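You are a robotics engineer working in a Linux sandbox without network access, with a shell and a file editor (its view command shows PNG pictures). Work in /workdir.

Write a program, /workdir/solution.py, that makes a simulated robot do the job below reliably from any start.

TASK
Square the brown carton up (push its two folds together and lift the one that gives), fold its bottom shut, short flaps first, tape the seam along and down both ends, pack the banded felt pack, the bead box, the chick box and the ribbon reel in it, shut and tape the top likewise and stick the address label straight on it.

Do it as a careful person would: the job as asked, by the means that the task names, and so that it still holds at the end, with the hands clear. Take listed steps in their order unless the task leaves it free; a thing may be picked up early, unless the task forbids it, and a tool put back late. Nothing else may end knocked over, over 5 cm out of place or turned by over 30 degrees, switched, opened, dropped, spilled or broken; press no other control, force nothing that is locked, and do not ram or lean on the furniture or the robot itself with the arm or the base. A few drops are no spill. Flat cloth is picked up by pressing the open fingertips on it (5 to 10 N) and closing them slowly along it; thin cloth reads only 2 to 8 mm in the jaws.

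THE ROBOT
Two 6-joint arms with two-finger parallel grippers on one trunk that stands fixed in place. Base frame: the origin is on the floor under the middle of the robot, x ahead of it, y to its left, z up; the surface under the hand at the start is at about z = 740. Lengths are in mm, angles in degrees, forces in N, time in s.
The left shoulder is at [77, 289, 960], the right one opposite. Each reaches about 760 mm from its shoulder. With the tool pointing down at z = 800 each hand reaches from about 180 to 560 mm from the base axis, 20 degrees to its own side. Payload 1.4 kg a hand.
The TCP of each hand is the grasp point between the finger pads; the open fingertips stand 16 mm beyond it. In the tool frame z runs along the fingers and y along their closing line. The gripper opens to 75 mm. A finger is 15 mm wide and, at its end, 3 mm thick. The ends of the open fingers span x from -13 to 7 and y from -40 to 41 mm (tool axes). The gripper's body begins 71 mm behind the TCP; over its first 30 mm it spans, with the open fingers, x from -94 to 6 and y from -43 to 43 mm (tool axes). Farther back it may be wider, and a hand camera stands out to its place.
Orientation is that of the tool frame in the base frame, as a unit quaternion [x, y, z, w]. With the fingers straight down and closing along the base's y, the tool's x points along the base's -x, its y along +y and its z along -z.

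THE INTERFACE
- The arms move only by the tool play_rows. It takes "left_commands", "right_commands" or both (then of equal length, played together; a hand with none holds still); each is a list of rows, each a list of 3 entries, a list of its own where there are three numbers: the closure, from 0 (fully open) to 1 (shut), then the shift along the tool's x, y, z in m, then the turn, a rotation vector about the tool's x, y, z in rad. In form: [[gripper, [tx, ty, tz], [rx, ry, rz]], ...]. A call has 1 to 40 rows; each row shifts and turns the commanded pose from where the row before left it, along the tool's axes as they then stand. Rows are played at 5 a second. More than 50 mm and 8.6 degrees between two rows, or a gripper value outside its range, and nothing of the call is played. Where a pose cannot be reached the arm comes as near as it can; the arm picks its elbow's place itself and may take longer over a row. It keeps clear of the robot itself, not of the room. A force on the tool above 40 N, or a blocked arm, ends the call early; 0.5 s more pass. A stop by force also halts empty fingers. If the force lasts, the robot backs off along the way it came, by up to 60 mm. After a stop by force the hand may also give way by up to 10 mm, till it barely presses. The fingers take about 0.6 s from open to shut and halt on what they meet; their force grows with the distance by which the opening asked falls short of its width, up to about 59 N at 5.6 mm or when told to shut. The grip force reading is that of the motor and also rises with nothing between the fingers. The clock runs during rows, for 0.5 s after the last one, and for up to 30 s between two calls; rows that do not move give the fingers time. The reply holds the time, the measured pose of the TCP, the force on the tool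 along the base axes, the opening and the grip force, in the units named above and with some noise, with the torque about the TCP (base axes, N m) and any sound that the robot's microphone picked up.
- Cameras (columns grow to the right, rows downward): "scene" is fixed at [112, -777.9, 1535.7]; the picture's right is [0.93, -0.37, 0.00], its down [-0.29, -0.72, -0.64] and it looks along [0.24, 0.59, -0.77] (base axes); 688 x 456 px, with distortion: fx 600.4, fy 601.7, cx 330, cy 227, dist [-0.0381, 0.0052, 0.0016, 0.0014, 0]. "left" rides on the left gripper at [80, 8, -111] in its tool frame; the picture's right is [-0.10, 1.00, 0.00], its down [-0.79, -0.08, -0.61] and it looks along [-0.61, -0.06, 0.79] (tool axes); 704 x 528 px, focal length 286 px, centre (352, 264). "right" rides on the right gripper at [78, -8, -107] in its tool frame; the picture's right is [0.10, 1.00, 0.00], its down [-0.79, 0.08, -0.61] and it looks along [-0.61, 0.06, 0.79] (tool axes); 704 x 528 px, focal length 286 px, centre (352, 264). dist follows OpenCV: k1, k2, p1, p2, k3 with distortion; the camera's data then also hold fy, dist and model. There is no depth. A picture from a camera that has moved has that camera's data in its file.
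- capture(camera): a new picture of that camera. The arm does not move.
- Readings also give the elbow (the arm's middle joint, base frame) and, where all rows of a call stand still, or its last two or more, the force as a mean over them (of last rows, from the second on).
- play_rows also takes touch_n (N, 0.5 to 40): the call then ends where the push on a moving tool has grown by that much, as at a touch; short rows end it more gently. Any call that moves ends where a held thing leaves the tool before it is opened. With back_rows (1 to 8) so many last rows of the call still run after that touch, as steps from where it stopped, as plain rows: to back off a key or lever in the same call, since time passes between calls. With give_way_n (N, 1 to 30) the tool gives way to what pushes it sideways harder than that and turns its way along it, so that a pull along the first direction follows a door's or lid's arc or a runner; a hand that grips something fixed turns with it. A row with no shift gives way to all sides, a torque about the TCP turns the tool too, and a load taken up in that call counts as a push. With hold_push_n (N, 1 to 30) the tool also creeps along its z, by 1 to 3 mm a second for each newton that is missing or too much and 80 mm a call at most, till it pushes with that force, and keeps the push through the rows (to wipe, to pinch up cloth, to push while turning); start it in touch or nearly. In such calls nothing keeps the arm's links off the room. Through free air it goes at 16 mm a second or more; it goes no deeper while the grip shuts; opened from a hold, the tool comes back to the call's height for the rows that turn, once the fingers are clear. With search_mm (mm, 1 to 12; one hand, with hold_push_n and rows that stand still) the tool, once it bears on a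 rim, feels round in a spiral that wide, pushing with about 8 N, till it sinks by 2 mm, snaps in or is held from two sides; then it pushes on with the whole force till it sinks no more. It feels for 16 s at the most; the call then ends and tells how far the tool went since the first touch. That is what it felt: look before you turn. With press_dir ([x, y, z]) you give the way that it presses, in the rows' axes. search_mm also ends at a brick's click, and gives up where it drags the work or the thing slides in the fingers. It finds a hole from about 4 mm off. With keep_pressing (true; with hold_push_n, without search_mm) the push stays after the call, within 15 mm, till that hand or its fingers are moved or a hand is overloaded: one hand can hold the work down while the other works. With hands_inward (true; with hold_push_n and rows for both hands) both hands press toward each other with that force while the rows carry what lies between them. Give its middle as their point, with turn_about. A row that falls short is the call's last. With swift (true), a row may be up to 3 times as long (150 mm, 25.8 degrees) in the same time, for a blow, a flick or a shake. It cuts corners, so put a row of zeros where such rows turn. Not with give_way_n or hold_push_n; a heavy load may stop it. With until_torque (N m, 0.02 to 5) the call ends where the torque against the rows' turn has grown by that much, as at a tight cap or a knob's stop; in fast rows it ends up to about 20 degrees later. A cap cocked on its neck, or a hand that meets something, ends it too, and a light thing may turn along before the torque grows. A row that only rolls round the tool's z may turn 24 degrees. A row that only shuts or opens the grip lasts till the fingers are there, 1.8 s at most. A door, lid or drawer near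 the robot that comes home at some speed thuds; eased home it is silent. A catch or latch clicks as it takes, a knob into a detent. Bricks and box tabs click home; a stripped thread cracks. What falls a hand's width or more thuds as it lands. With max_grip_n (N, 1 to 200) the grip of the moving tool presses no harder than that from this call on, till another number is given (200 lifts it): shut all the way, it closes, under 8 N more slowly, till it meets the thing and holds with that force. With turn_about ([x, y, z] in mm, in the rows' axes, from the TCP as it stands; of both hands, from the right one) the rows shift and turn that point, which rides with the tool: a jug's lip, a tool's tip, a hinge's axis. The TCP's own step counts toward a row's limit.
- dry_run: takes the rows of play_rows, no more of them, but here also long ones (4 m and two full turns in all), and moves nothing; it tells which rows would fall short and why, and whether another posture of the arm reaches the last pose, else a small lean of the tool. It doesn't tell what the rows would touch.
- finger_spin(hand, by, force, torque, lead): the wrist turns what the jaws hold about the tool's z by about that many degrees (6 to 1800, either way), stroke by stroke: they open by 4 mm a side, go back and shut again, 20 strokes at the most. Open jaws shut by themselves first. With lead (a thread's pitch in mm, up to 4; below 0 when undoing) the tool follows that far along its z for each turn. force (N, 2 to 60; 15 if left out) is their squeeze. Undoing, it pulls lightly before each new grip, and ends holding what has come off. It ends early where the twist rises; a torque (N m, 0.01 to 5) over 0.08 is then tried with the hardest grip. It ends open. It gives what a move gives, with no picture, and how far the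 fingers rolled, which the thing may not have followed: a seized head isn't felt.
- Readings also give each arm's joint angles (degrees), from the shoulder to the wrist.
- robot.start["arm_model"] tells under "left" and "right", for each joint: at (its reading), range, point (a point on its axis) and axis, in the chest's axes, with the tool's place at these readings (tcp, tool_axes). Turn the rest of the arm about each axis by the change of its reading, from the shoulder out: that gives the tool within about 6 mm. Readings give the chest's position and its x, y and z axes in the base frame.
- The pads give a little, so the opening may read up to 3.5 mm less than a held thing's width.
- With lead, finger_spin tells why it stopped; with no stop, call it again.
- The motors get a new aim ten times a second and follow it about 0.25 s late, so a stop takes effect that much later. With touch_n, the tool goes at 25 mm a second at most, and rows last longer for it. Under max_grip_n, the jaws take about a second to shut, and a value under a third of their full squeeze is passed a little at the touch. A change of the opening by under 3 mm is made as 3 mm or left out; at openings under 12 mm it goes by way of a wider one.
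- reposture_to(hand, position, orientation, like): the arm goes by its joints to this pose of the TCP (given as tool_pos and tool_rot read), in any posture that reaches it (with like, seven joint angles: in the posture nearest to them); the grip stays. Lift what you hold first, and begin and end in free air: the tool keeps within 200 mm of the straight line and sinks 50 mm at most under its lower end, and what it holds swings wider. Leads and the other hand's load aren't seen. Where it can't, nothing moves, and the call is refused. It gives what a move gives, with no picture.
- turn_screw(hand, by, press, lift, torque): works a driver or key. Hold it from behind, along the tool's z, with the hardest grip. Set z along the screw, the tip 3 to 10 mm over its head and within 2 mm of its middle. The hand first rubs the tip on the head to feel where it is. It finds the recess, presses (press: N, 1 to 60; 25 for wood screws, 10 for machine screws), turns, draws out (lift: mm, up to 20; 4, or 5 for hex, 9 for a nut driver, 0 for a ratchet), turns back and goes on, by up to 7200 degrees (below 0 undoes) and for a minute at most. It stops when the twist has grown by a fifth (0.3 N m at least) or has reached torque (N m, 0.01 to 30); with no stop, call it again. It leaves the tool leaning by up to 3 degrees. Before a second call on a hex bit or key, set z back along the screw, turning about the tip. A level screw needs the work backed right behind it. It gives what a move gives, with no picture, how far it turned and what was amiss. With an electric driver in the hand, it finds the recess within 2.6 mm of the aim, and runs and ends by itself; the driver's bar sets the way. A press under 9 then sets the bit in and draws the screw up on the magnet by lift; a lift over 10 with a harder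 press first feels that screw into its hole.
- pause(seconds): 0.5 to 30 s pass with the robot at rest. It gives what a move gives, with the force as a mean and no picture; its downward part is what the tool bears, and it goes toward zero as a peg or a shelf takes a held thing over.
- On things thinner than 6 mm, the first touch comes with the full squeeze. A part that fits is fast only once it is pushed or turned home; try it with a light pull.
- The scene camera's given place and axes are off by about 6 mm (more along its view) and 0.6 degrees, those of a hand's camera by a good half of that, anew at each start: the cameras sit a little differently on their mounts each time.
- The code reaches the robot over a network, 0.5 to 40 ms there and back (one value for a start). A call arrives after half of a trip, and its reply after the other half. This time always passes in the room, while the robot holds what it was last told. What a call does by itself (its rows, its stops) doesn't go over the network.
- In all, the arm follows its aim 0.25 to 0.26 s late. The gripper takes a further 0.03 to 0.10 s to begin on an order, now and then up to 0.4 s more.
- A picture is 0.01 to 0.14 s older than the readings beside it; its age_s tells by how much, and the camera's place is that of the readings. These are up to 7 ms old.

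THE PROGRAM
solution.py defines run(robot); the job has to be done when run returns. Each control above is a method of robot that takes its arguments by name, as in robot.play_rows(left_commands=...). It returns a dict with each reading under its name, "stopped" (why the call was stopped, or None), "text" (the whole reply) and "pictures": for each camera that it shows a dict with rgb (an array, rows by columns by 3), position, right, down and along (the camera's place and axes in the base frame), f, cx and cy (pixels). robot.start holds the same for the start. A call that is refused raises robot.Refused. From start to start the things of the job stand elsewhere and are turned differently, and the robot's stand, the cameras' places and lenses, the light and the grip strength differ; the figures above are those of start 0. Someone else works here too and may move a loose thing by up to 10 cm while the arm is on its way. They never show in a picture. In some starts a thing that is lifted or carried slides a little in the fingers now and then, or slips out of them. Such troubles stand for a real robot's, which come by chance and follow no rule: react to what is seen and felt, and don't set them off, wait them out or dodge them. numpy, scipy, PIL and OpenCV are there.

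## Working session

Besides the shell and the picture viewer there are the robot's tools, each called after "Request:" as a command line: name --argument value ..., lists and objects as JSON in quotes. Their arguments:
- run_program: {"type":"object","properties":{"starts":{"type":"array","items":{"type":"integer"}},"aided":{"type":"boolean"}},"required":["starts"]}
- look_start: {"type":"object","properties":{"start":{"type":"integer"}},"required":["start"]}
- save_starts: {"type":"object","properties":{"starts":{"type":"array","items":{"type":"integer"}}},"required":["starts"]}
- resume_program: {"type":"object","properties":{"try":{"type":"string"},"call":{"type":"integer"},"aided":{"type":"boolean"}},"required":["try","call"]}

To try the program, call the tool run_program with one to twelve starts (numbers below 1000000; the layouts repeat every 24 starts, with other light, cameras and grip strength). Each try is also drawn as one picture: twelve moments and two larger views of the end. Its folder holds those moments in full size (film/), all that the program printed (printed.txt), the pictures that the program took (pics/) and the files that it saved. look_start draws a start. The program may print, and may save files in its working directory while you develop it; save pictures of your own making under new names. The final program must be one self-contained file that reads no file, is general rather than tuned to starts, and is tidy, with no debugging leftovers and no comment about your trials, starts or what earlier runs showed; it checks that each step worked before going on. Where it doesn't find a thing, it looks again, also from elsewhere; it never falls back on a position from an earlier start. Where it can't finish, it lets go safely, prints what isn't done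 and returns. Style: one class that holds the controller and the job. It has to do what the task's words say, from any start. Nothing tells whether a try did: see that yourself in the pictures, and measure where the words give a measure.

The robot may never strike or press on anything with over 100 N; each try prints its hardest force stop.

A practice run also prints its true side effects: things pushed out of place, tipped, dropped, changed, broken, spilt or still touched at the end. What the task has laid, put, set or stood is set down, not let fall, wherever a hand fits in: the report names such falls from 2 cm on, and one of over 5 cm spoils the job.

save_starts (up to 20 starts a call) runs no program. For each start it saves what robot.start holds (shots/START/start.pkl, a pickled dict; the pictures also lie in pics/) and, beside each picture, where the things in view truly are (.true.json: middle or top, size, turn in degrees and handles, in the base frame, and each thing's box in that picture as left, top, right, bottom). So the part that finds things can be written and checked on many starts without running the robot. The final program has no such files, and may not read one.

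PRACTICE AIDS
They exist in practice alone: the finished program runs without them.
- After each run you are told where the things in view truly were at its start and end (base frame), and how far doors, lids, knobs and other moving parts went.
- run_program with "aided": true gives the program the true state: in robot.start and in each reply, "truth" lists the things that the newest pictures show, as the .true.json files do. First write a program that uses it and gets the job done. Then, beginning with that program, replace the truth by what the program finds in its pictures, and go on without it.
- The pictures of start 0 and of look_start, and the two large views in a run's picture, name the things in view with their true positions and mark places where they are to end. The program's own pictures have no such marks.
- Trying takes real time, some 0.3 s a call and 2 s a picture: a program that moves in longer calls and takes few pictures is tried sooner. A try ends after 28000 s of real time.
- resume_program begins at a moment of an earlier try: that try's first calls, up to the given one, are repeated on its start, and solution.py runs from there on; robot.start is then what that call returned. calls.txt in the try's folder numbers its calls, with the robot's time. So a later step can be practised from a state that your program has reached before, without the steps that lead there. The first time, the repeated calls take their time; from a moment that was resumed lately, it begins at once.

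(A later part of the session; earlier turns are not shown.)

```bash
cd /workdir && cat x3.py
```

```text
from dev import *
def rep(g,W):
    for h,w in W.items():
        R=g.pose(h,w['q'])[1]; print('  ',h,'cost %.1f'%w['cost'],'margin %.0f'%margin(w['aims']).min(),'z',f2(R[0,:,2]),f2(R[-1,:,2]),'x',f2(R[0,:,0]),f2(R[-1,:,0]),'steps',f0(angle_between(R[1:],R[:-1])))
def errs(g,W,k): return ' '.join(f0(g.pose(h,None,TIP)[0]-g.pose(h,W[h]['q'][k],TIP)[0])+f1(g.push(h,TIP)) for h in W)
def stand(x,y,az,z=864): return A(x,y,z),frame(Z,-heading(az))
def carry(g,start,goal,roll,ends,fine=True):
    t=time.time(); W=g.plan_carry(start,goal,roll,ends); rep(g,W); print('plan %.1f s'%(time.time()-t))
    g.arrive(W,g.surroundings()+[whole_carton(start,ends)]); n=len(W['left']['q'])
    for ks in ([[1,2]]+[[k] for k in range(3,n-2)]+[[n-2,n-1]] if fine else [list(range(1,n))]):
        g.follow(W,ks,mm=10,deg=3.5); c,B=g.true_box(); print(*[f0(B.T@(g.pose(h,None,TIP)[0]-c)) for h in SIDE],errs(g,W,ks[-1]),end=''); g.show()
def why(g,hand,knots,point,opening,beside=None,touching=False,rigid=False):
    "which knots have no pose, and the best margins"
    able=True
    for i,k in enumerate(knots):
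        q=g.solve(hand,k['place'],k['axes'],point).reshape(-1,6); room=np.minimum(margin(q),margin(g.loaded(hand,q,k.get('force',0*Z),point))); room=np.where(np.isfinite(k.get('dislike',0)+room),room,-99)
        ok=room>1.5; gap=np.full(len(q),-99.); ag=gap.copy()
        if ok.any():
            gap[ok]=g.clearance(hand,q[ok],k['blocks'],opening,touching)
            if beside is not None: ag[ok]=g.arms_gap(hand,q[ok],beside['q'][i] if isinstance(beside,dict) else beside,opening)
        fin=(gap>0)&((ag>ARMS_APART) if beside is not None else True); able=able&fin if rigid else fin
        print('   knot',i,'reach',ok.sum(),'free',(gap>0).sum(),'apart',fin.sum(),'rigid',able.sum(),'margin %.0f gap %.0f arms %.0f'%(room.max(),gap.max(),ag[gap>0].max() if (gap>0).any() else -99),f0(q[room.argmax()]))
def explain(g):
    "make plan print why it fails"
    old=g.plan
    def plan(hand,knots,point,opening,beside=None,rigid=False,touching=False):
        w=old(hand,knots,point,opening,beside,rigid,touching)
        if w is None: print(' no way',hand); why(g,hand,knots,point,opening,beside,touching,rigid)
        return w
    g.plan=plan
def fold(g,box,names,steps,others,mock=False,fine=True,watch=30,w=30,along={},back=True):
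    "steps: (deg, r, force, rise)"
    K={h:[hook_knot(box,names[h],d,r,f,g.surroundings()+open_carton(box,others),w,along.get(h,0),up) for d,r,f,up in steps] for h in names}
    t=time.time(); W=g.plan_both('fold',{h:dict(knots=K[h],point=TIP,opening=w,touching=True) for h in SIDE}) if len(names)==2 else {h:g.plan_one(h,'fold',K[h],TIP,w,touching=True) for h in names}
    W={h:W[h] for h in SIDE if h in W}; rep(g,W); print('plan %.1f s'%(time.time()-t))
    g.arrive(W,g.surroundings()+open_carton(box,{**{n:0 for n in FLAPS},**others})); n=len(steps)
    for ks in ([[k] for k in range(1,n)] if fine else [list(range(1,n))]):
        g.follow(W,ks); k=ks[-1]; print(steps[k][0],errs(g,W,k),end=''); c,B=g.show()
        if not mock and (np.linalg.norm(c-box[0])>watch or abs(B[:,0]@box[1][:,1])>.25): return False
    return True
SHORT={'left':'left','right':'right'}; LONG={'left':'far','right':'near'}
def press(g,box,names,steps,others,mock=False,watch=30,w=0):
    "steps: (deg, r, force)"
    K={h:[fold_knot(box,names[h],d,r,f,g.surroundings()+open_carton(box,{**others,**{n:max(d,0) for n in names.values()}})) for d,r,f in steps] for h in names}
    t=time.time(); W=g.plan_both('fold',{h:dict(knots=K[h],point=TIP,opening=w,touching=True) for h in SIDE})
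    W={h:W[h] for h in SIDE if h in W}; rep(g,W); print('plan %.1f s'%(time.time()-t))
    g.arrive(W,g.surroundings()+open_carton(box,{**{n:0 for n in FLAPS},**others})); n=len(steps)
    for k in g.track(W,range(1,n)):
        print(steps[k][0],errs(g,W,k),end=''); c,B=g.show()
        if not mock and (np.linalg.norm(c-box[0])>watch or abs(B[:,0]@box[1][:,1])>.25): return None
    return W
def look(g,hand,target,dist=260,name=None,dirs=None,blocks=None):
    cam=A(80,0,-111); view=apply(ATTITUDES,unit(A(-.12,0,1)))
    w=g.plan_one(hand,'look',[dict(place=target-dist*view,axes=ATTITUDES,blocks=blocks or g.surroundings(),dislike=0 if dirs is None else 30*(1-view@unit(dirs)))],cam,g.opening[hand])
    g.travel({hand:w['q'][0]},blocks=blocks); return g.snap(hand,name)
def cross(b): return upright(b[0],b[1][:,[1,0,2]])
def lie(g,name=None,crosswise=False):
    "truth of a lying carton in lying() axes"
    c,B=g.show(name); z=B[:,2]*np.sign(B[0,2]); y=B[:,0 if crosswise else 1]; y=-y*np.sign(y[2]); return c,np.column_stack([np.cross(y,z),y,z])
def loud(g):
    old=g.arrive
    def arrive(W,*a):
        if all('cost' in w for w in W.values()): rep(g,W)
        old(W,*a)
    g.arrive=arrive
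def inspect(g,name='i'):
    "dev: pictures of both ends and the top of the carton"
    c,B=g.box; x=B[:,0]; I=[]
    for hand,t,d,dist in(('right',c+x*113,-x-.75*Z,210),('left',c-x*113,x-.9*Z,200),('left',c+48*Z,-Z-.1*Y,230)):
        try:
            g.park(OTHER[hand]); I.append(look(g,hand,t,dist,None,d)['rgb'][...,::-1])
        except Trouble as e: print('inspect',e)
    if INRUN and I: cv2.imwrite(name+'.png',np.hstack(I))
def log_roll(g,hook=None):
    old=g.roll
    def roll(lane,along,height,tilt,*a,**k):
        if hook: hook(old,lane,along,height,tilt,a,k)
        m=old(lane,along,height,tilt,*a,**k); c,B=lane['box']; p=g.pose('right',None,g.gun_in_hand[0])[0]
        g.say('%4d %3d %3d'%(along,height,tilt),'at',f1(B.T@(p-c)),'F',f1(lane['force']),'sh',f0(lane['shift']),g.reading['heard']); return m
    g.roll=roll
```

```bash
cd /workdir && cat src/10_geometry.py src/20_carton.py src/25_gun.py src/27_goods.py
```

```text
"""Square up a flat carton, tape its bottom, pack it, tape its top and label it.

Lengths are in mm, angles in degrees and forces in N, all in the base frame.
"""
import re
from contextlib import suppress
from itertools import chain

import cv2
import numpy as np
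from scipy.spatial.transform import Rotation

X, Y, Z = np.eye(3)
TABLE = 740.0
SIDE = {"left": 1, "right": -1}
OTHER = {"left": "right", "right": "left"}

# The arms: link lengths, joint ranges and joint stiffness (N m per rad).
UPPER_ARM, FOREARM, ELBOW_BEND, WRIST = 264.0, 252.2, 13.76, 73.9
WRIST_TO_TCP = np.array([44.0, 0.0, 166.4])
LOWEST = np.array([-148.0, -88.0, 31.0, -88.0, 2.0, -118.0])
HIGHEST = np.array([173.0, 118.0, 175.0, 88.0, 178.0, 118.0])
STIFFNESS = np.array([80.0, 80.0, 80.0, 10.0, 10.0, 10.0])
FLEX = np.array([(0, 0.75, 0, 0, 0, 0), (0, 0.45, 0.95, 0, 0, 0), (0, 0.14, 0.3, 0.5, 0, 0), (0, 0, 0, 0, -0.45, 0),
                 (0, -0.7, -0.1, 0, 0, 0)])
PARKED = np.array([-20.0, -10.0, 100.0, 60.0, 90.0, 0.0])
STROKE = 75.0
ARMS_APART = 30.0
NO_LOAD = np.zeros((0, 4))
ATTEMPTS = 5

# The hand as balls: a finger in rows of (z, x from, x to, radius), the rest as (x, y, z, radius).
FINGER_ROWS = ((14, -6, 5, 2), (4, -17, 3, 3.5), (-8, -27, 2, 5), (-22, -38, 0, 7), (-37, -56, -3, 10),
               (-56, -81, -6, 13.5))
HAND_BALLS = ([(x, y, -90, 22) for x in (-74, -44, -14) for y in (-25, 25)]
              + [(-44, 0, z, 33) for z in (-120, -145, -166)]
              + [(x, 0, -119, 10) for x in (5, 25, 45, 62)] + [(88, 0, -119, 24)])

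# The carton: half the distances between its creases, its card and its flaps.
HALF_LENGTH, HALF_WIDTH, HALF_HEIGHT, SHORT_CREASE = 110.0, 75.0, 48.0, 44.9
CARD, FLAP = 3.5, 76.0


class Trouble(Exception):
    """A step of the job can't be done."""


def vec(*values):
    return np.array(values, float)


def unit(v):
    v = np.asarray(v, float)
    return v / np.linalg.norm(v, axis=-1, keepdims=True)


def sin(deg):
    return np.sin(np.radians(deg))


def cos(deg):
    return np.cos(np.radians(deg))


def arctan(y, x):
    return np.degrees(np.arctan2(y, x))


def times(amount, direction):
    """Amounts of any shape, each along a direction."""
    return np.asarray(amount, float)[..., None] * direction


def apply(matrix, v):
    return (matrix @ np.asarray(v, float)[..., None])[..., 0]


def turn(axis, deg):
    """Rotation matrices about an axis; both arguments broadcast."""
    cross = np.cross(np.eye(3), unit(axis)[..., None, :])
    deg = np.asarray(deg, float)[..., None, None]
    return np.eye(3) + sin(deg) * cross + (1 - cos(deg)) * (cross @ cross)


def frame(z, x):
    """Axes, as columns, with the given z and an x as near as may be to the given one."""
    z, x = np.broadcast_arrays(unit(z), np.asarray(x, float))
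    x = unit(x - z * (x * z).sum(-1, keepdims=True))
    return np.stack([x, np.cross(z, x), z], -1)


def heading(deg):
    return times(cos(deg), X) + times(sin(deg), Y)


def angle_between(a, b):
    return np.degrees(np.arccos(np.clip(((a * b).sum((-1, -2)) - 1) / 2, -1, 1)))


def combinations(*choices):
    """Every combination of the choices."""
    return [a.ravel() for a in np.meshgrid(*[np.asarray(c, float) for c in choices], indexing="ij")]


def blend(knots, at):
    """Rows on the polygon through the knots, at fractional knot numbers."""
    knots = np.asarray(knots, float)
    low = np.clip(np.floor(at).astype(int), 0, max(len(knots) - 2, 0))
    share = (at - low).reshape(-1, *[1] * (knots.ndim - 1))
    return knots[low] * (1 - share) + knots[np.minimum(low + 1, len(knots) - 1)] * share


def forward(hand, q):
    """The TCP, the tool's axes, the arm's joints and the wrist link's axes, as the motors reckon them."""
    side = SIDE[hand]
    q = np.moveaxis(np.asarray(q, float), -1, 0)
    swing = turn(Z, -side * q[0])
    points = [vec(60, 300 * side, 960) + 20 * swing[..., 0]]
    for length, lean in ((UPPER_ARM, q[1]), (FOREARM, q[1] + q[2] - ELBOW_BEND), (WRIST, q[1] + q[2] + q[3])):
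        points.append(points[-1] + length * (times(sin(lean), swing[..., 0]) + times(cos(lean), Z)))
    link = swing @ turn(Y, q[1] + q[2] + q[3])
    axes = link @ turn(X, side * (90 - q[4])) @ turn(Z, -side * q[5])
    return points[-1] + axes @ WRIST_TO_TCP, axes, points, link


def inverse(hand, position, axes):
    """The joint angles for a pose of the TCP; out of reach, the elbow is straight."""
    side = SIDE[hand]
    wrist = position - axes @ WRIST_TO_TCP - vec(60, 300 * side, 960)
    swing = arctan(wrist[..., 1], wrist[..., 0])
    local = turn(Z, -swing) @ axes
    pitch = (arctan(local[..., 0, 2], local[..., 2, 2]) + 60) % 360 - 60
    yaw = np.degrees(np.arcsin(np.clip(-local[..., 1, 2], -1, 1)))
    rest = turn(X, -yaw) @ turn(Y, -pitch) @ local
    out = np.hypot(wrist[..., 0], wrist[..., 1]) - 20 - WRIST * sin(pitch)
    up = wrist[..., 2] - WRIST * cos(pitch)
    span = np.hypot(out, up)
    bend = np.degrees(np.arccos(np.clip((span ** 2 - UPPER_ARM ** 2 - FOREARM ** 2) / (2 * UPPER_ARM * FOREARM), -1, 1)))
    lean = arctan(out, up) - arctan(FOREARM * sin(bend), UPPER_ARM + FOREARM * cos(bend))
    q = [-side * swing, lean, bend + ELBOW_BEND, pitch - lean - bend - ELBOW_BEND, 90 - side * yaw,
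         -side * arctan(rest[..., 1, 0], rest[..., 0, 0])]
    return np.stack(q, -1)


def offsets(q, error):
    """By how much the links stand off the readings of their joints, through an arm's errors and its weight."""
    q = np.asarray(q, float)
    leans = np.cumsum(q[..., 1:4], -1) - ELBOW_BEND * Y
    return error[:6] + np.concatenate([sin(leans), cos(leans[..., 2:]) * cos(q[..., 4:5]), np.ones_like(q[..., :1])], -1) @ FLEX


def margin(q):
    """How far the joints are from the ends of their ranges."""
    return np.minimum(q - LOWEST, HIGHEST - q).min(-1)


def attitudes(step=13, most=105):
    """Tool axes spread evenly over all that point down or lean by up to the given angle."""
    ways = [times(sin(tilt), heading(np.linspace(0, 360, 1 + int(360 * sin(tilt) / step), endpoint=False))) - cos(tilt) * Z
            for tilt in np.arange(0, most, step)]
    upright = frame(np.vstack(ways), vec(0.01, 0.003, 1))
    return (upright[:, None] @ turn(Z, np.arange(0, 360, 15))).reshape(-1, 3, 3)


def hand_balls(opening):
    """Balls (x, y, z, radius) that fill the hand, in tool axes."""
    fingers = [(x, side * (opening / 2 + r), z, r) for z, first, last, r in FINGER_ROWS for side in (1, -1)
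               for x in np.linspace(first, last, 2 + int((last - first) / (1.5 * r + 9)))]
    return np.array(fingers + HAND_BALLS, float)


def block_gaps(centres, blocks):
    """The distance of each point from the nearest block; a block is (centre, axes, half size)."""
    middle, axes, half = (np.array(part, np.float32) for part in zip(*blocks))
    columns = axes.transpose(1, 2, 0).reshape(3, -1)
    local = centres.astype(np.float32) @ columns - np.einsum("mi,mij->jm", middle, axes).ravel()
    beyond = np.abs(local).reshape(*local.shape[:-1], 3, len(half)) - half.T
    outside = np.sqrt((np.maximum(beyond, 0) ** 2).sum(-2))
    return (outside + np.minimum(beyond.max(-2), 0)).min(-1)


def ball_gaps(balls, others):
    """The least distance between two sets of balls, each (centres, radii)."""
    (a, radii), (b, other_radii) = balls, others
    squares = (a * a).sum(-1)[..., :, None] + (b * b).sum(-1)[..., None, :] - 2 * a @ np.swapaxes(b, -1, -2)
    return (np.sqrt(np.maximum(squares, 0)) - radii[:, None] - other_radii).min((-1, -2))



TIP = vec(-0.5, 0, 16)
ATTITUDES = attitudes()
OUTSIDE = vec(HALF_LENGTH + CARD, HALF_WIDTH + CARD, HALF_HEIGHT)
GAUGE_LEAN = 24.0
GAUGE = {hand: fold / sin(GAUGE_LEAN) - 6 for hand, fold in (("left", 4.0), ("right", 9.2))}
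GAUGE_TIP = {hand: vec(-3, -SIDE[hand] * (GAUGE[hand] / 2 + 3), 16) for hand in SIDE}
CROSSWISE = OUTSIDE[[1, 0, 2]]
OPEN, SHUT = (0, 0, 0, 0), (90, 90, 90, 90)

# Where the arms work best: on the flat carton, on its bottom, on its top, and as they pack it.
FLAT_PLACE, SLIDE = vec(400, -130, -90), 65.0
WORK, TOP_WORK, WORK_AZIMUTH, PACKING = vec(425, -100), vec(445, -100), 141.0, vec(410, -265, 170)
TOP_ARMS = [vec(x, y, 0) for x, y in ((90, 0), (85, 50), (85, -50))]
DRAG_ARMS = [vec(x, y, 0) for x, y in ((160, 0), (155, 95), (155, -95), (85, 100), (85, -100))]
FLAPS = {"right": (0, 1), "left": (0, -1), "far": (1, 1), "near": (1, -1)}


def upright(centre, axes):
    """The pose of a standing carton, with z up and x along its seam to the right."""
    return centre, frame(Z, axes[:, 0] * np.sign(axes[:, 0] @ (X - Y)))


def crease(box, name):
    """The middle of an upper flap's crease, the way out of its wall and its half length."""
    (centre, axes), (axis, sign) = box, FLAPS[name]
    out = sign * axes[:, axis]
    return (centre + out * (OUTSIDE[axis] - CARD / 2) + Z * (SHORT_CREASE, HALF_HEIGHT)[axis], out,
            (HALF_WIDTH, HALF_LENGTH)[axis])


def on_flap(box, name, deg, radius, along=0.0, off=CARD / 2):
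    """A point on the outside of an upper flap that is folded in by an angle, and the flap's normal."""
    middle, out, _ = crease(box, name)
    normal = cos(deg) * out + sin(deg) * Z
    return middle + radius * (cos(deg) * Z - sin(deg) * out) + off * normal + along * np.cross(Z, out), normal


def open_carton(box, folds):
    """Blocks for the walls of a standing carton and for those upper flaps whose angles are given."""
    blocks = []
    for name in FLAPS:
        middle, out, half = crease(box, name)
        blocks.append((vec(*middle[:2], (middle[2] + TABLE) / 2), frame(Z, out), vec(CARD / 2, half, (middle[2] - TABLE) / 2)))
        if name in folds:
            point, normal = on_flap(box, name, folds[name], FLAP / 2, off=0)
            blocks.append((point, frame(unit(point - middle), normal), vec(CARD / 2, half, FLAP / 2)))
    return blocks


def whole_carton(box, ends, size=OUTSIDE):
    """One block round a carton whose flaps stand out by so much at its two ends."""
    (centre, axes), (below, above) = box, ends
    return centre + axes[:, 2] * (above - below) / 2, axes, size + Z * (above + below) / 2


def tube(box, hinge, ends, size):
    """Blocks for a carton whose flaps stand out at its ends, without the flap at the hinge."""
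    (centre, axes), out = box, -(HALF_HEIGHT + FLAP / 2) * Z
    flaps = [(out + side * (size[0] - CARD / 2) * X, vec(CARD / 2, size[1], FLAP / 2)) for side in (1, -1)]
    flaps += [(out - hinge[1] * Y, vec(size[0], CARD / 2, FLAP / 2))]
    return [(centre + axes @ middle, axes, half) for middle, half in flaps] + [whole_carton(box, (0, ends[1]), size)]


def lowest_point(block):
    return block[0][2] - np.abs(block[1][2]) @ block[2]


def press_knot(point, normal, force, blocks, axes=ATTITUDES):
    """A knot at which the shut fingertips push on a face; they hold best with their ends or narrow sides."""
    local = apply(np.swapaxes(axes, -1, -2), normal)
    dislike = (1 + local[..., 2]) / 2 + 4 * np.maximum(np.abs(local[..., 1]) - 0.3, 0)
    return dict(place=point + times(np.abs(local) @ vec(7.5, 3, 0), normal), axes=axes, force=-force * normal,
                blocks=blocks, dislike=np.where(local[..., 2] > 0.15, np.inf, dislike))


def hook_knot(box, name, deg, radius, force, blocks, opening, along=0.0, rise=0.0):
    """A knot at which the jaws straddle a flap's edge and the outer finger's pad pushes the flap."""
    point, normal = on_flap(box, name, deg, radius, along)
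    out = crease(box, name)[1]
    tilt, lean, swivel, side = combinations(range(-40, 51, 8), range(-60, 61, 10), (-20, -10, 0, 10, 20), (1, -1))
    across = np.cross(Z, out)
    fingers = times(cos(lean), -times(cos(tilt), Z) - times(sin(tilt), out)) + times(sin(lean), across)
    axes = frame(fingers, times(side, across)) @ turn(Z, swivel)
    inward = axes[:, :, 1] * -np.sign(axes[:, :, 1] @ out)[:, None]
    local = apply(np.swapaxes(axes, 1, 2), normal)
    place = point + rise * Z + inward * opening / 2 + times(7.5 * np.abs(local[:, 0]), normal)
    slant = tilt + max(deg, 0)
    dislike = (swivel / 20) ** 2 + (lean / 60) ** 2 + (np.maximum(slant - 100, 0) / 25) ** 2
    return dict(place=place, axes=axes, force=-force * normal, blocks=blocks,
                dislike=np.where((slant >= 0) & (slant < 145), dislike, np.inf))


def fold_knot(box, name, deg, radius, force, blocks):
    """A knot at which the shut fingertips push a flap from above, where the arm is stiffest."""
    axes = ATTITUDES[ATTITUDES[:, 2, 2] < -cos(55)]
    knot = press_knot(*on_flap(box, name, deg, radius), force, blocks, axes)
    return {**knot, "dislike": 5 * (1 + axes[:, 2, 2])}


def pinch_knot(box, name, inward, depth, force, blocks):
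    """A knot at which the jaws straddle an end wall and its folded flap, off the middle, where the hand has room."""
    middle, out, _ = crease(box, name)
    tilts = (0,) if depth >= 0 else (-16, -8, 0, 8, 16)
    tilt, lean, side, along = combinations(tilts, (-16, -8, 0, 8, 16), (1, -1), (5, 15, 25, 35))
    across = times(side, np.cross(Z, out))
    fingers = times(sin(lean), across) + times(sin(tilt), out) - times(cos(lean) * cos(tilt), Z)
    return dict(place=middle - inward * out - depth * Z + times(along, across), force=-force * Z, blocks=blocks,
                axes=frame(fingers, across), dislike=(np.abs(lean) + np.abs(tilt)) / 20)


def standing(place, azimuth, height):
    """The pose of a carton that stands with its z down and its x to the right at this azimuth."""
    along = -heading(azimuth)
    return vec(*place, TABLE + height), np.column_stack([along, np.cross(-Z, along), -Z])


def lying(place, azimuth, size=OUTSIDE):
    """The pose of a carton on its side, with its z away from the robot."""
    along = -heading(azimuth)
    return vec(*place, TABLE + size[1]), np.column_stack([along, -Z, np.cross(Z, along)])


# The tape gun, in axes that start at its roller: x to its nose, y to the side of its roll, z up as it lies.
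ROLLER, GUN_HEIGHT, GUN_WEIGHT = 12.0, 29.0, 3.3
ON_WALL, ON_TOP = OUTSIDE[0] + ROLLER, HALF_HEIGHT + CARD / 2 + ROLLER
ROLL, GUN_MASS, GUN_GIVE = vec(-102, 58, 0), vec(-120, 60, -10), vec(1.1, 0, 0.3)
GUN_BALLS = np.array([(0, 0, z, ROLLER) for z in (-14, 0, 14)]
                     + [(ROLL[0] + 39 * cos(a), ROLL[1] + 39 * sin(a), z, 14) for a in range(0, 360, 30) for z in (-12, 12)]
                     + [(x, 32, 0, 16) for x in (-175, -210, -245, -280)]
                     + [(x, y, -26, 3) for x, y in ((-25, 0), (-55, 3), (-90, 5), (-125, 12), (-160, 15), (-25, 25), (-160, 70))])
TAPING_GRIP = vec(-178, 32, -7), frame(vec(sin(15), 0, -cos(15)), X)
TURNING_GRIP = vec(-235, 32, -2), frame(vec(sin(10), 0, -cos(10)), -X)


def gun_blocks(gun):
    origin, axes = gun
    return {**{f"gun roll {number}": block for number, block in enumerate(disc(origin + axes @ ROLL, 53, GUN_HEIGHT))},
            "gun nose": (origin + axes @ vec(-72, 22, 0), axes, vec(86, 36, GUN_HEIGHT)),
            "gun handle": (origin + axes @ vec(-228, 32, 0), axes, vec(68, 10, 16))}


def lying_gun(place):
    return vec(*place[:2], TABLE + GUN_HEIGHT), turn(Z, place[2])


def rolling(tilt):
    """The axes of the gun as it rolls along x; at no tilt its nose points down."""
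    nose, side = vec(sin(tilt), 0, -cos(tilt)), vec(-cos(tilt), 0, -sin(tilt))
    return np.column_stack([nose, side, np.cross(nose, side)])


def hold_knot(box, height, force, blocks):
    """A knot at which the open fingertips press both long flaps down."""
    centre, axes = box
    tilt, side, swivel = combinations(range(-50, 51, 10), (1, -1), (-20, 0, 20))
    tool = turn(Z, swivel) @ frame(times(sin(tilt), axes[:, 0]) - times(cos(tilt), Z), times(side, axes[:, 0]))
    return dict(place=centre + times(HALF_HEIGHT + CARD / 2 + height + 7.5 * np.abs(tool[:, 2, 0]), Z), axes=tool,
                force=-force * Z, blocks=blocks, dislike=(tilt / 40) ** 2 + (swivel / 20) ** 2)


# The goods: half their sizes, and for each its side of the carton, how far out it lies and what it lies on.
GOODS = {"felt pack": vec(55.5, 26.5, 13), "bead box": vec(35, 22.5, 14), "chick box": vec(42.5, 20, 17.5),
         "ribbon reel": vec(27, 27, 12)}
STOWAGE = {"felt pack": (1, 31, None), "bead box": (1, 35, "felt pack"), "chick box": (-1, 37, None),
           "ribbon reel": (-1, 33, "chick box")}
FLOOR, MOST_LEAN, STORE = 7.0, 52, vec(370, 130)
DOWN = frame(-Z, X)


def filled(half):
    """Balls (x, y, z, radius) that fill a flat block."""
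    reach = half[:2] - half[2]
    x, y = combinations(np.linspace(-reach[0], reach[0], 4), (-reach[1], reach[1]))
    return np.column_stack([x, y, 0 * x, 0 * x + half[2]])


def spins(half):
    """The turns after which a thing lies as before."""
    return np.arange(0, 360, 15 if half[0] == half[1] else 180)


# The label: how far the fingertips reach on to it, how much its free part droops, and its place on the carton.
PINCH, DROOP, LABEL_SPOT = 14.0, 13.0, vec(0, -28, HALF_HEIGHT + CARD / 2)
LABEL_BALLS = np.array([(x, y, z, 22) for x in (-25, 25) for y, z in ((0, 40), (-12, 95), (12, 95))], float)


def label_knot(label, grips, pitch, place, blocks):
    """A knot at which the fingertips hold the label by its faces, at a place in its level axes; the jaws slope down."""
    centre, axes = label
    return dict(place=centre + apply(axes, place), axes=axes @ turn(X, -pitch) @ grips, blocks=blocks)
```

```bash
cd /workdir && cat src/30_control.py
```

```text
class Packer:
    """The controller of both arms, and the job."""

    def __init__(self, robot):
        self.robot = robot
        self.reading = robot.start
        self.random = np.random.default_rng(0)
        self.calibration = {hand: np.zeros(15) for hand in SIDE}
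        self.error = dict(self.calibration)
        self.white, self.places = {}, {}
        self.box = self.bends = self.inland = self.work = self.gun_home = self.gun_in_hand = None
        self.last_seen, self.attempt = (None, None), 0
        self.aim = {hand: self.angles(hand) for hand in SIDE}
        self.sag = {hand: np.zeros(6) for hand in SIDE}
        self.opening = {hand: STROKE for hand in SIDE}
        self.held = dict.fromkeys(SIDE)
        self.load = dict.fromkeys(SIDE, NO_LOAD)
        self.blocks = {"table": (vec(500, 0, TABLE - 100), np.eye(3), vec(900, 1200, 100)),
                       "beam": (vec(50, 0, 820), np.eye(3), vec(115, 495, 55)), "mast": (vec(-20, 0, 1200), np.eye(3), vec(45, 45, 340))}

    # ------------------------------------------------------------------ kinematics

    def angles(self, hand):
        """The arm's joint angles as they read now."""
        axes = Rotation.from_quat(self.reading[hand + "_tool_rot"]).as_matrix()
        fine = inverse(hand, np.array(self.reading[hand + "_tool_pos"], float), axes)
        coarse = np.delete(np.array(self.reading[hand + "_joint angles"], float), 2)
        return fine if np.abs(fine - coarse).max() < 1 else coarse

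    def pose(self, hand, q=None, point=(0, 0, 0)):
        """Where a point of the tool truly is, and the tool's axes, at these joint readings or now."""
        q = self.angles(hand) if q is None else q
        position, axes = forward(hand, q + offsets(q, self.error[hand]))[:2]
        return position + self.error[hand][6:9] + apply(axes, point), axes

    def solve(self, hand, place, axes, point=(0, 0, 0)):
        """Joint readings that bring a point of the tool to a place."""
        position = place - apply(axes, point) - self.error[hand][6:9]
        q = inverse(hand, position, np.broadcast_to(axes, position.shape + (3,)))
        return q - offsets(q - self.error[hand][:6], self.error[hand])

    def jacobian(self, hand, q, point):
        """The point's motion (m) for a radian of each joint, one joint a row."""
        position, axes, (shoulder, elbow, wrist, neck), link = forward(hand, q + offsets(q, self.error[hand]))
        place, side, across = position + apply(axes, point), SIDE[hand], link[..., 1]
        joints = ((-side * Z, vec(60, 300 * side, 0)), (across, shoulder), (across, elbow), (across, wrist),
                  (-side * link[..., 0], neck), (-side * axes[..., 2], neck))
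        return np.stack([np.cross(axis, place - origin) for axis, origin in joints], -2) / 1000

    def loaded(self, hand, q, force, point):
        """The aim at which the soft arm stands at q while the point pushes with the force."""
        return q + np.degrees(apply(self.jacobian(hand, q, point), force) / STIFFNESS)

    def push(self, hand, point):
        """The force with which a point of the tool pushes, from how far the joints have given way."""
        q = self.angles(hand)
        weight = 1 / vec(6, 6, 6, 1, 1, 1)
        torque = STIFFNESS * np.radians(self.aim[hand] - self.sag[hand] - q)
        return np.linalg.lstsq(weight[:, None] * self.jacobian(hand, q, point), weight * torque, rcond=None)[0]

    # ------------------------------------------------------------------ planning

    def balls(self, hand, q, opening=None):
        """Centres and radii of the balls that fill the hand, its load and the arm."""
        position, axes, (shoulder, elbow, wrist, neck), link = forward(hand, q + offsets(q, self.error[hand]))
        local = np.vstack([hand_balls(self.opening[hand] if opening is None else opening), self.load[hand]])
        arm = [neck + link @ vec(-63, 0, 0), neck + link @ vec(-55, 0, -45), wrist]
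        arm += [wrist + (elbow - wrist) * share for share in (0.2, 0.4, 0.6, 0.8, 1)]
        arm += [elbow + (shoulder - elbow) * share for share in (0.25, 0.5)]
        centres = np.concatenate([position[..., None, :] + local[:, :3] @ np.swapaxes(axes, -1, -2),
                                  np.stack(arm, -2)], -2)
        return centres + self.error[hand][6:9], np.r_[local[:, 3], 36, 32, 42, [38] * 5, 40, 40]

    def clearance(self, hand, q, blocks, opening=None, touching=False):
        """The least gap to the blocks and to the robot; if the fingertips touch, the load may, and less counts as much near them.

        The robot keeps its hands off its beam as if they were open.
        """
        centres, radii = self.balls(hand, q, opening)
        gaps = block_gaps(centres, blocks) - radii
        if touching:
            behind = 16 - hand_balls(0)[:, 2]
            fingers = gaps[..., :len(behind)]
            fingers[...] = np.where(behind < 5, 25, fingers * np.maximum(50 / behind, 1))
            gaps[..., len(behind):-10] = 25
        elbow, middle = centres[..., -3:-2, :], centres[..., -1:, :]
        upper_arm = elbow + (middle - elbow) * vec(0.8, 1.2, 1.6, 2, 2)[:, None] - times((0, 0, 0, 0, 55), Z)
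        tips = self.pose(hand, q[..., None, :], OPEN_TIPS)[0]
        return np.min([gaps.min(-1), block_gaps(tips, [self.blocks["beam"]]).min(-1) - 5,
                       ball_gaps((centres[..., :-8, :], radii[:-8]), (upper_arm, np.full(5, 55)))], 0)

    def arms_gap(self, hand, q, other_q, opening=None, other_opening=None):
        return ball_gaps(self.balls(hand, q, opening), self.balls(OTHER[hand], other_q, other_opening))

    def surroundings(self, *without):
        return [block for name, block in self.blocks.items() if not name.startswith(without)]

    def forget(self, *names):
        self.blocks = {name: block for name, block in self.blocks.items() if not name.startswith(names)}

    def plan(self, hand, knots, point, opening, beside=None, rigid=False, touching=False):
        """The best way through knots, each of which offers many poses for a point of the tool.

        A knot is a dict of place, axes, blocks and, if need be, force and dislike. A rigid way takes the same one
        of the poses at every knot. The other arm stands at beside, or goes through it knot by knot.
        """
        found = []
        for knot in knots:
            q = self.solve(hand, knot["place"], knot["axes"], point).reshape(-1, 6)
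            room = np.minimum(margin(q), margin(self.loaded(hand, q, knot.get("force", 0 * Z), point)))
            found.append((q, np.where(room > 1.5, np.maximum(14 - room, 0) ** 2 / 25 + knot.get("dislike", 0), np.inf)))
        able = np.isfinite(sum(cost for _, cost in found)) if rigid else True
        total, trail = None, []
        for number, (knot, (q, cost)) in enumerate(zip(knots, found)):
            index = np.flatnonzero(able & np.isfinite(cost))
            gap = self.clearance(hand, q[index], knot["blocks"], opening, touching)
            index, cost = index[gap > 0], (cost[index] + np.maximum(22 - gap, 0) ** 3 / 700)[gap > 0]
            if beside is not None:
                other = beside["q"][number] if isinstance(beside, dict) else beside
                gap = self.arms_gap(hand, q[index], other, opening, beside["opening"] if isinstance(beside, dict) else None)
                index, cost = index[gap > ARMS_APART], (cost + np.maximum(55 - gap, 0) ** 2 / 150)[gap > ARMS_APART]
            if not len(index):
                return None
            before = np.zeros(len(index), int)
            if total is not None:
                last, last_q = trail[-1][:2]
                a, b = q[index], last_q
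                step = ((a * a).sum(1)[:, None] + (b * b).sum(1) - 2 * a @ b.T) / 300
                step = np.where(index[:, None] == last, step, np.inf if rigid else step + step ** 2 / 8 + 0.3) + total
                before, cost = step.argmin(1), cost + step.min(1)
            total = cost
            trail.append((index, q[index], before))
            if rigid:
                able = np.isin(np.arange(len(q)), index)
        choice, indices, way = total.argmin(), [], []
        for index, q, before in trail[::-1]:
            indices, way, choice = [index[choice]] + indices, [q[choice]] + way, before[choice]
        force = np.array([knot.get("force", 0 * Z) for knot in knots])
        return dict(q=np.array(way), aims=self.loaded(hand, np.array(way), force, point), index=indices[0],
                    cost=total.min(), opening=opening)

    def plan_one(self, hand, what, knots, point, opening, **manner):
        way = self.plan(hand, knots, point, opening, self.angles(OTHER[hand]), **manner)
        if way is None:
            raise Trouble(f"the {hand} hand finds no way to {what}")
        return way

    def plan_both(self, what, tasks):
        """Ways for both hands that keep clear of each other; a task holds the arguments of plan."""
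        pairs = []
        for hand in SIDE:
            first = self.plan(hand, **tasks[hand])
            second = first and self.plan(OTHER[hand], beside=first, **tasks[OTHER[hand]])
            if second:
                pairs.append({hand: first, OTHER[hand]: second})
        if not pairs:
            raise Trouble(f"the hands find no way to {what}")
        return min(pairs, key=lambda pair: sum(way["cost"] for way in pair.values()))

    def route(self, hand, goal, other_q, blocks, opening):
        """Knots of a way through free air from where the arm is to the goal, or None."""

        def gaps(q):
            return np.minimum(self.clearance(hand, q, blocks, opening), self.arms_gap(hand, q, other_q, opening) - ARMS_APART + 15)

        def way_out(q):
            position, axes = self.pose(hand, q)
            ends = self.solve(hand, position + 55 * np.vstack([-axes[:, 2], Z, unit(self.random.normal(size=(60, 3)))]), axes)
            room = np.minimum(gaps(q + (ends - q) * vec(0.15, 0.3, 0.5, 1)[:, None, None]), 40).sum(0)
            return ends[np.argmax(np.where(margin(ends) > min(3, margin(q)), room, -np.inf))] if gaps(q) < 28 else q

        def rate(vias):
            knots = np.concatenate([np.broadcast_to(first, (len(vias), 1, 6)), vias, np.broadcast_to(last, (len(vias), 1, 6))], 1)
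            legs = np.diff(knots, axis=1)
            gap = gaps(knots[:, :-1, None] + legs[:, :, None] * np.linspace(0, 1, 10, endpoint=False)[:, None])
            length = np.linalg.norm(legs * vec(2, 2, 1.5, 1, 1, 0.7), axis=-1)
            crowding = (np.maximum(35 - gap, 0) ** 2).mean(2) * (length + 3) / 150
            return (length + crowding).sum(1) + 30 * np.maximum(least + 8 - gap.min((1, 2)), 0)

        start = self.angles(hand)
        if gaps(blend([start, goal], np.linspace(0, 1, 60))).min() > min(28, gaps(np.array([start, goal])).min() - 1):
            return np.array([goal])
        first, last = way_out(start), way_out(goal)
        least = min(10, gaps(np.array([first, last])).min() - 8)
        for attempt in range(6):
            vias = blend([first, last], vec(0.25, 0.5, 0.75))
            for spread in (22 + 8 * attempt, 20, 14, 14, 9, 9, 6, 6, 4):
                noise = self.random.normal(size=(32, 3, 6)) * 0.6 + self.random.normal(size=(32, 1, 6)) * 0.8
                noise *= self.random.random((32, 3, 1)) * (self.random.random((32, 1, 6)) < 0.7)
                trials = np.clip(np.vstack([[vias], vias + spread * noise]), LOWEST + 5, HIGHEST - 5)
                vias = trials[rate(trials).argmin()]
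            knots = np.vstack([first, vias, last])
            if gaps(blend(knots, np.linspace(0, 4, 150))).min() > least:
                return np.vstack([knots, goal])
        return None

    # ------------------------------------------------------------------ moving

    def call(self, name, **arguments):
        reply = getattr(self.robot, name)(**arguments)
        self.reading = {**self.reading, "heard": None, **reply}
        return reply

    def play(self, ways, openings=None, mm=10.0, deg=3.0, **manner):
        """Take the arms' aims through knots, knot by knot together; tells whether they got through."""
        for hand in ways:
            self.opening[hand] = (openings or {}).get(hand, self.opening[hand])
        knots = {hand: np.vstack([self.aim[hand], way]) for hand, way in ways.items()}
        count = max(len(way) for way in knots.values()) - 1
        fine = np.linspace(0, count, 24 * count + 1)
        effort = np.full(len(fine) - 1, 1e-4)
        for hand, way in knots.items():
            q = blend(way, fine * (len(way) - 1) / count)
            position, axes = forward(hand, q)[:2]
            effort = np.max([effort, np.linalg.norm(np.diff(position, axis=0), axis=1) / mm,
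                             angle_between(axes[1:], axes[:-1]) / deg, np.abs(np.diff(q, axis=0)).max(1) / 10], 0)
        effort = np.r_[0, np.cumsum(effort)]
        steps = np.interp(np.linspace(0, effort[-1], int(np.ceil(effort[-1])) + 1), effort, fine)
        first = 0
        while first < len(steps) - 1:
            commands, ends = {}, {}
            for hand, way in knots.items():
                q = np.vstack([self.aim[hand], blend(way, steps[first + 1:first + 41] * (len(way) - 1) / count)])
                commands[hand + "_commands"], ends[hand] = self.rows(hand, q), q[-1]
            reading = self.call("play_rows", **commands, **manner)
            if not reading["stopped"] and not any("out of reach" in key for key in reading):
                self.aim.update(ends)
                first += 40
                continue
            self.aim.update({hand: self.angles(hand) for hand in ways})
            slip = re.search(r"row (\d+) \((\w+) hand\): the held thing left", reading["stopped"] or "")
            if not slip or self.held.get(slip.group(2)):
                if slip:
                    self.lose(slip.group(2))
                return False
            first += int(slip.group(1)) - 1
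        return True

    def rows(self, hand, q):
        """Rows of play_rows that lead through these joint angles."""
        position, axes = forward(hand, q)[:2]
        back = np.swapaxes(axes[:-1], 1, 2)
        shifts = apply(back, np.diff(position, axis=0)) / 1000
        turns = Rotation.from_matrix(back @ axes[1:]).as_rotvec()
        closure = float(1 - self.opening[hand] / STROKE)
        return [[closure, s.tolist(), t.tolist()] for s, t in zip(shifts, turns)]

    def hold(self, hand, name, grip=None, load=NO_LOAD):
        """Note what a hand has taken; the grip is the thing's pose in the tool's frame, the load its balls."""
        self.held[hand], self.load[hand] = (name, grip), load
        self.forget(name)

    def lose(self, hand):
        """Note that a hand is empty again; till it has been seen, the thing counts as being where it was."""
        name, _ = self.held[hand] or (None, None)
        self.held[hand], self.load[hand] = None, NO_LOAD
        if name in self.places:
            self.note(name, self.places[name])

    def let_go(self, hand, opening):
        self.lose(hand)
        self.jaws(hand, opening, max_grip_n=200)

    def jaws(self, hand, opening, **manner):
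        """Open or shut the jaws and tell how wide they stand."""
        self.opening[hand] = opening
        row = [float(1 - opening / STROKE), [0, 0, 0], [0, 0, 0]]
        return self.call("play_rows", **{hand + "_commands": [row] * 2}, **manner)[hand + "_grip_width"]

    def travel(self, goals, openings=None, blocks=None, mm=40.0, deg=7.5):
        """Take one arm or both through free air to new joint angles."""
        blocks = blocks or self.surroundings()
        openings = {hand: (openings or {}).get(hand, self.opening[hand]) for hand in goals}
        widest = {hand: max(openings[hand], self.opening[hand]) for hand in goals}
        for order in (list(goals), list(goals)[::-1])[:len(goals)]:
            places, ways = {hand: self.angles(hand) for hand in SIDE}, {}
            for hand in order:
                ways[hand] = self.route(hand, goals[hand], places[OTHER[hand]], blocks, widest[hand])
                places[hand] = goals[hand]
            if all(way is not None for way in ways.values()):
                break
        else:
            raise Trouble("there is no free way for the arms")
        moves = [{hand: way} for hand, way in ways.items()]
        if len(ways) == 2:
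            both = [blend(np.vstack([self.aim[hand], ways[hand]]), np.linspace(0, len(ways[hand]), 40)) for hand in SIDE]
            if self.arms_gap("left", *both, widest["left"], widest["right"]).min() > ARMS_APART:
                moves = [ways]
        for move in moves:
            if not self.play(move, openings, mm, deg):
                raise Trouble("an arm was stopped on its way")

    def lift_off(self, hand, shift):
        position, axes = self.pose(hand)
        self.play({hand: self.solve(hand, position + np.array([10 * Z, shift]), axes) + self.sag[hand]}, mm=15)

    def draw_back(self, hand):
        """Ease an arm and take it out of what it was at: back along its fingers, then up."""
        position, axes = self.pose(hand)
        way = self.solve(hand, position + np.vstack([0 * Z, 25 * (Z - axes[:, 2]) + times(range(0, 200, 25), Z)]), axes)
        clear = self.clearance(hand, way, self.surroundings()) > 25
        last = np.argmax(np.r_[clear[:-1] | (margin(way[1:]) < 2), True])
        self.play({hand: np.clip(way[:last + 1] + self.sag[hand], LOWEST + 0.3, HIGHEST - 0.3)}, mm=15)

    def park(self, *hands):
        goals = {hand: PARKED for hand in hands if np.abs(self.aim[hand] - PARKED).max() > 2}
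        if goals:
            self.travel(goals)

    def arrive(self, ways, blocks=None):
        """Travel to the first knots of planned ways and learn how far the arms sag there."""
        self.travel({hand: way["q"][0] + self.sag[hand] for hand, way in ways.items()},
                    {hand: way["opening"] for hand, way in ways.items()}, blocks)
        for hand in ways:
            self.sag[hand] += 0.7 * (self.aim[hand] - self.angles(hand) - self.sag[hand])

    def best_hand(self, planner):
        """The cheaper of the two hands' ways."""
        ways = {hand: planner(hand) for hand in SIDE}
        hand = min(SIDE, key=lambda hand: ways[hand]["cost"] if ways[hand] else np.inf)
        return {hand: ways[hand]}

    def begin(self, name, planner):
        ways = planner()
        if not all(ways.values()):
            raise Trouble(f"the hands find no way to the {name}")
        self.park(*[hand for hand in SIDE if hand not in ways and not self.held[hand]])
        self.arrive(ways)
        return ways

    def approach(self, name, planner):
        """Go to the start of ways to a thing and look at it from there; tells the ways for where it is then."""
        ways = self.begin(name, planner)
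        for _ in range(4):
            before = self.corners(name)
            if not self.glance(name, ways):
                if "carton" in name:
                    raise Trouble("the carton isn't where it was")
                self.locate(name)
            elif name == "carton":
                return ways
            ways = self.begin(name, planner)
            if np.linalg.norm(self.corners(name) - before, axis=1).max() < 15:
                return ways
        raise Trouble(f"the {name} doesn't stay put")

    def settle(self, hand, q, mm=12.0, deg=4.0):
        """Go to joint angles and make up once for how far the arm falls short of them."""
        for _ in range(2):
            self.play({hand: [q + self.sag[hand]]}, mm=mm, deg=deg)
            self.sag[hand] = self.sag[hand] + 0.8 * (q - self.angles(hand))

    def follow(self, ways, knots, mm=8.0, deg=3.0, trim=None, opening=None):
        """Go through some knots of planned ways, with their forces."""
        aims = {hand: np.clip(way["aims"][list(knots)] + self.sag[hand] + (trim or {}).get(hand, 0), LOWEST + 0.3, HIGHEST - 0.3)
                for hand, way in ways.items()}
        if not self.play(aims, None if opening is None else dict.fromkeys(ways, opening), mm, deg):
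            raise Trouble("an arm was stopped at its work")

    def track(self, ways, knots, trim=None, gain=0.8, most=14.0, **manner):
        """Follow planned ways knot by knot, making up for forces that differ from the planned ones."""
        trim = trim or {hand: np.zeros(6) for hand in ways}
        for number in knots:
            self.follow(ways, [number], trim=trim, **manner)
            for hand, way in ways.items():
                if np.linalg.norm(self.push(hand, TIP)) < most:
                    trim[hand] = trim[hand] + gain * (way["q"][number] - self.angles(hand))
        return trim
```

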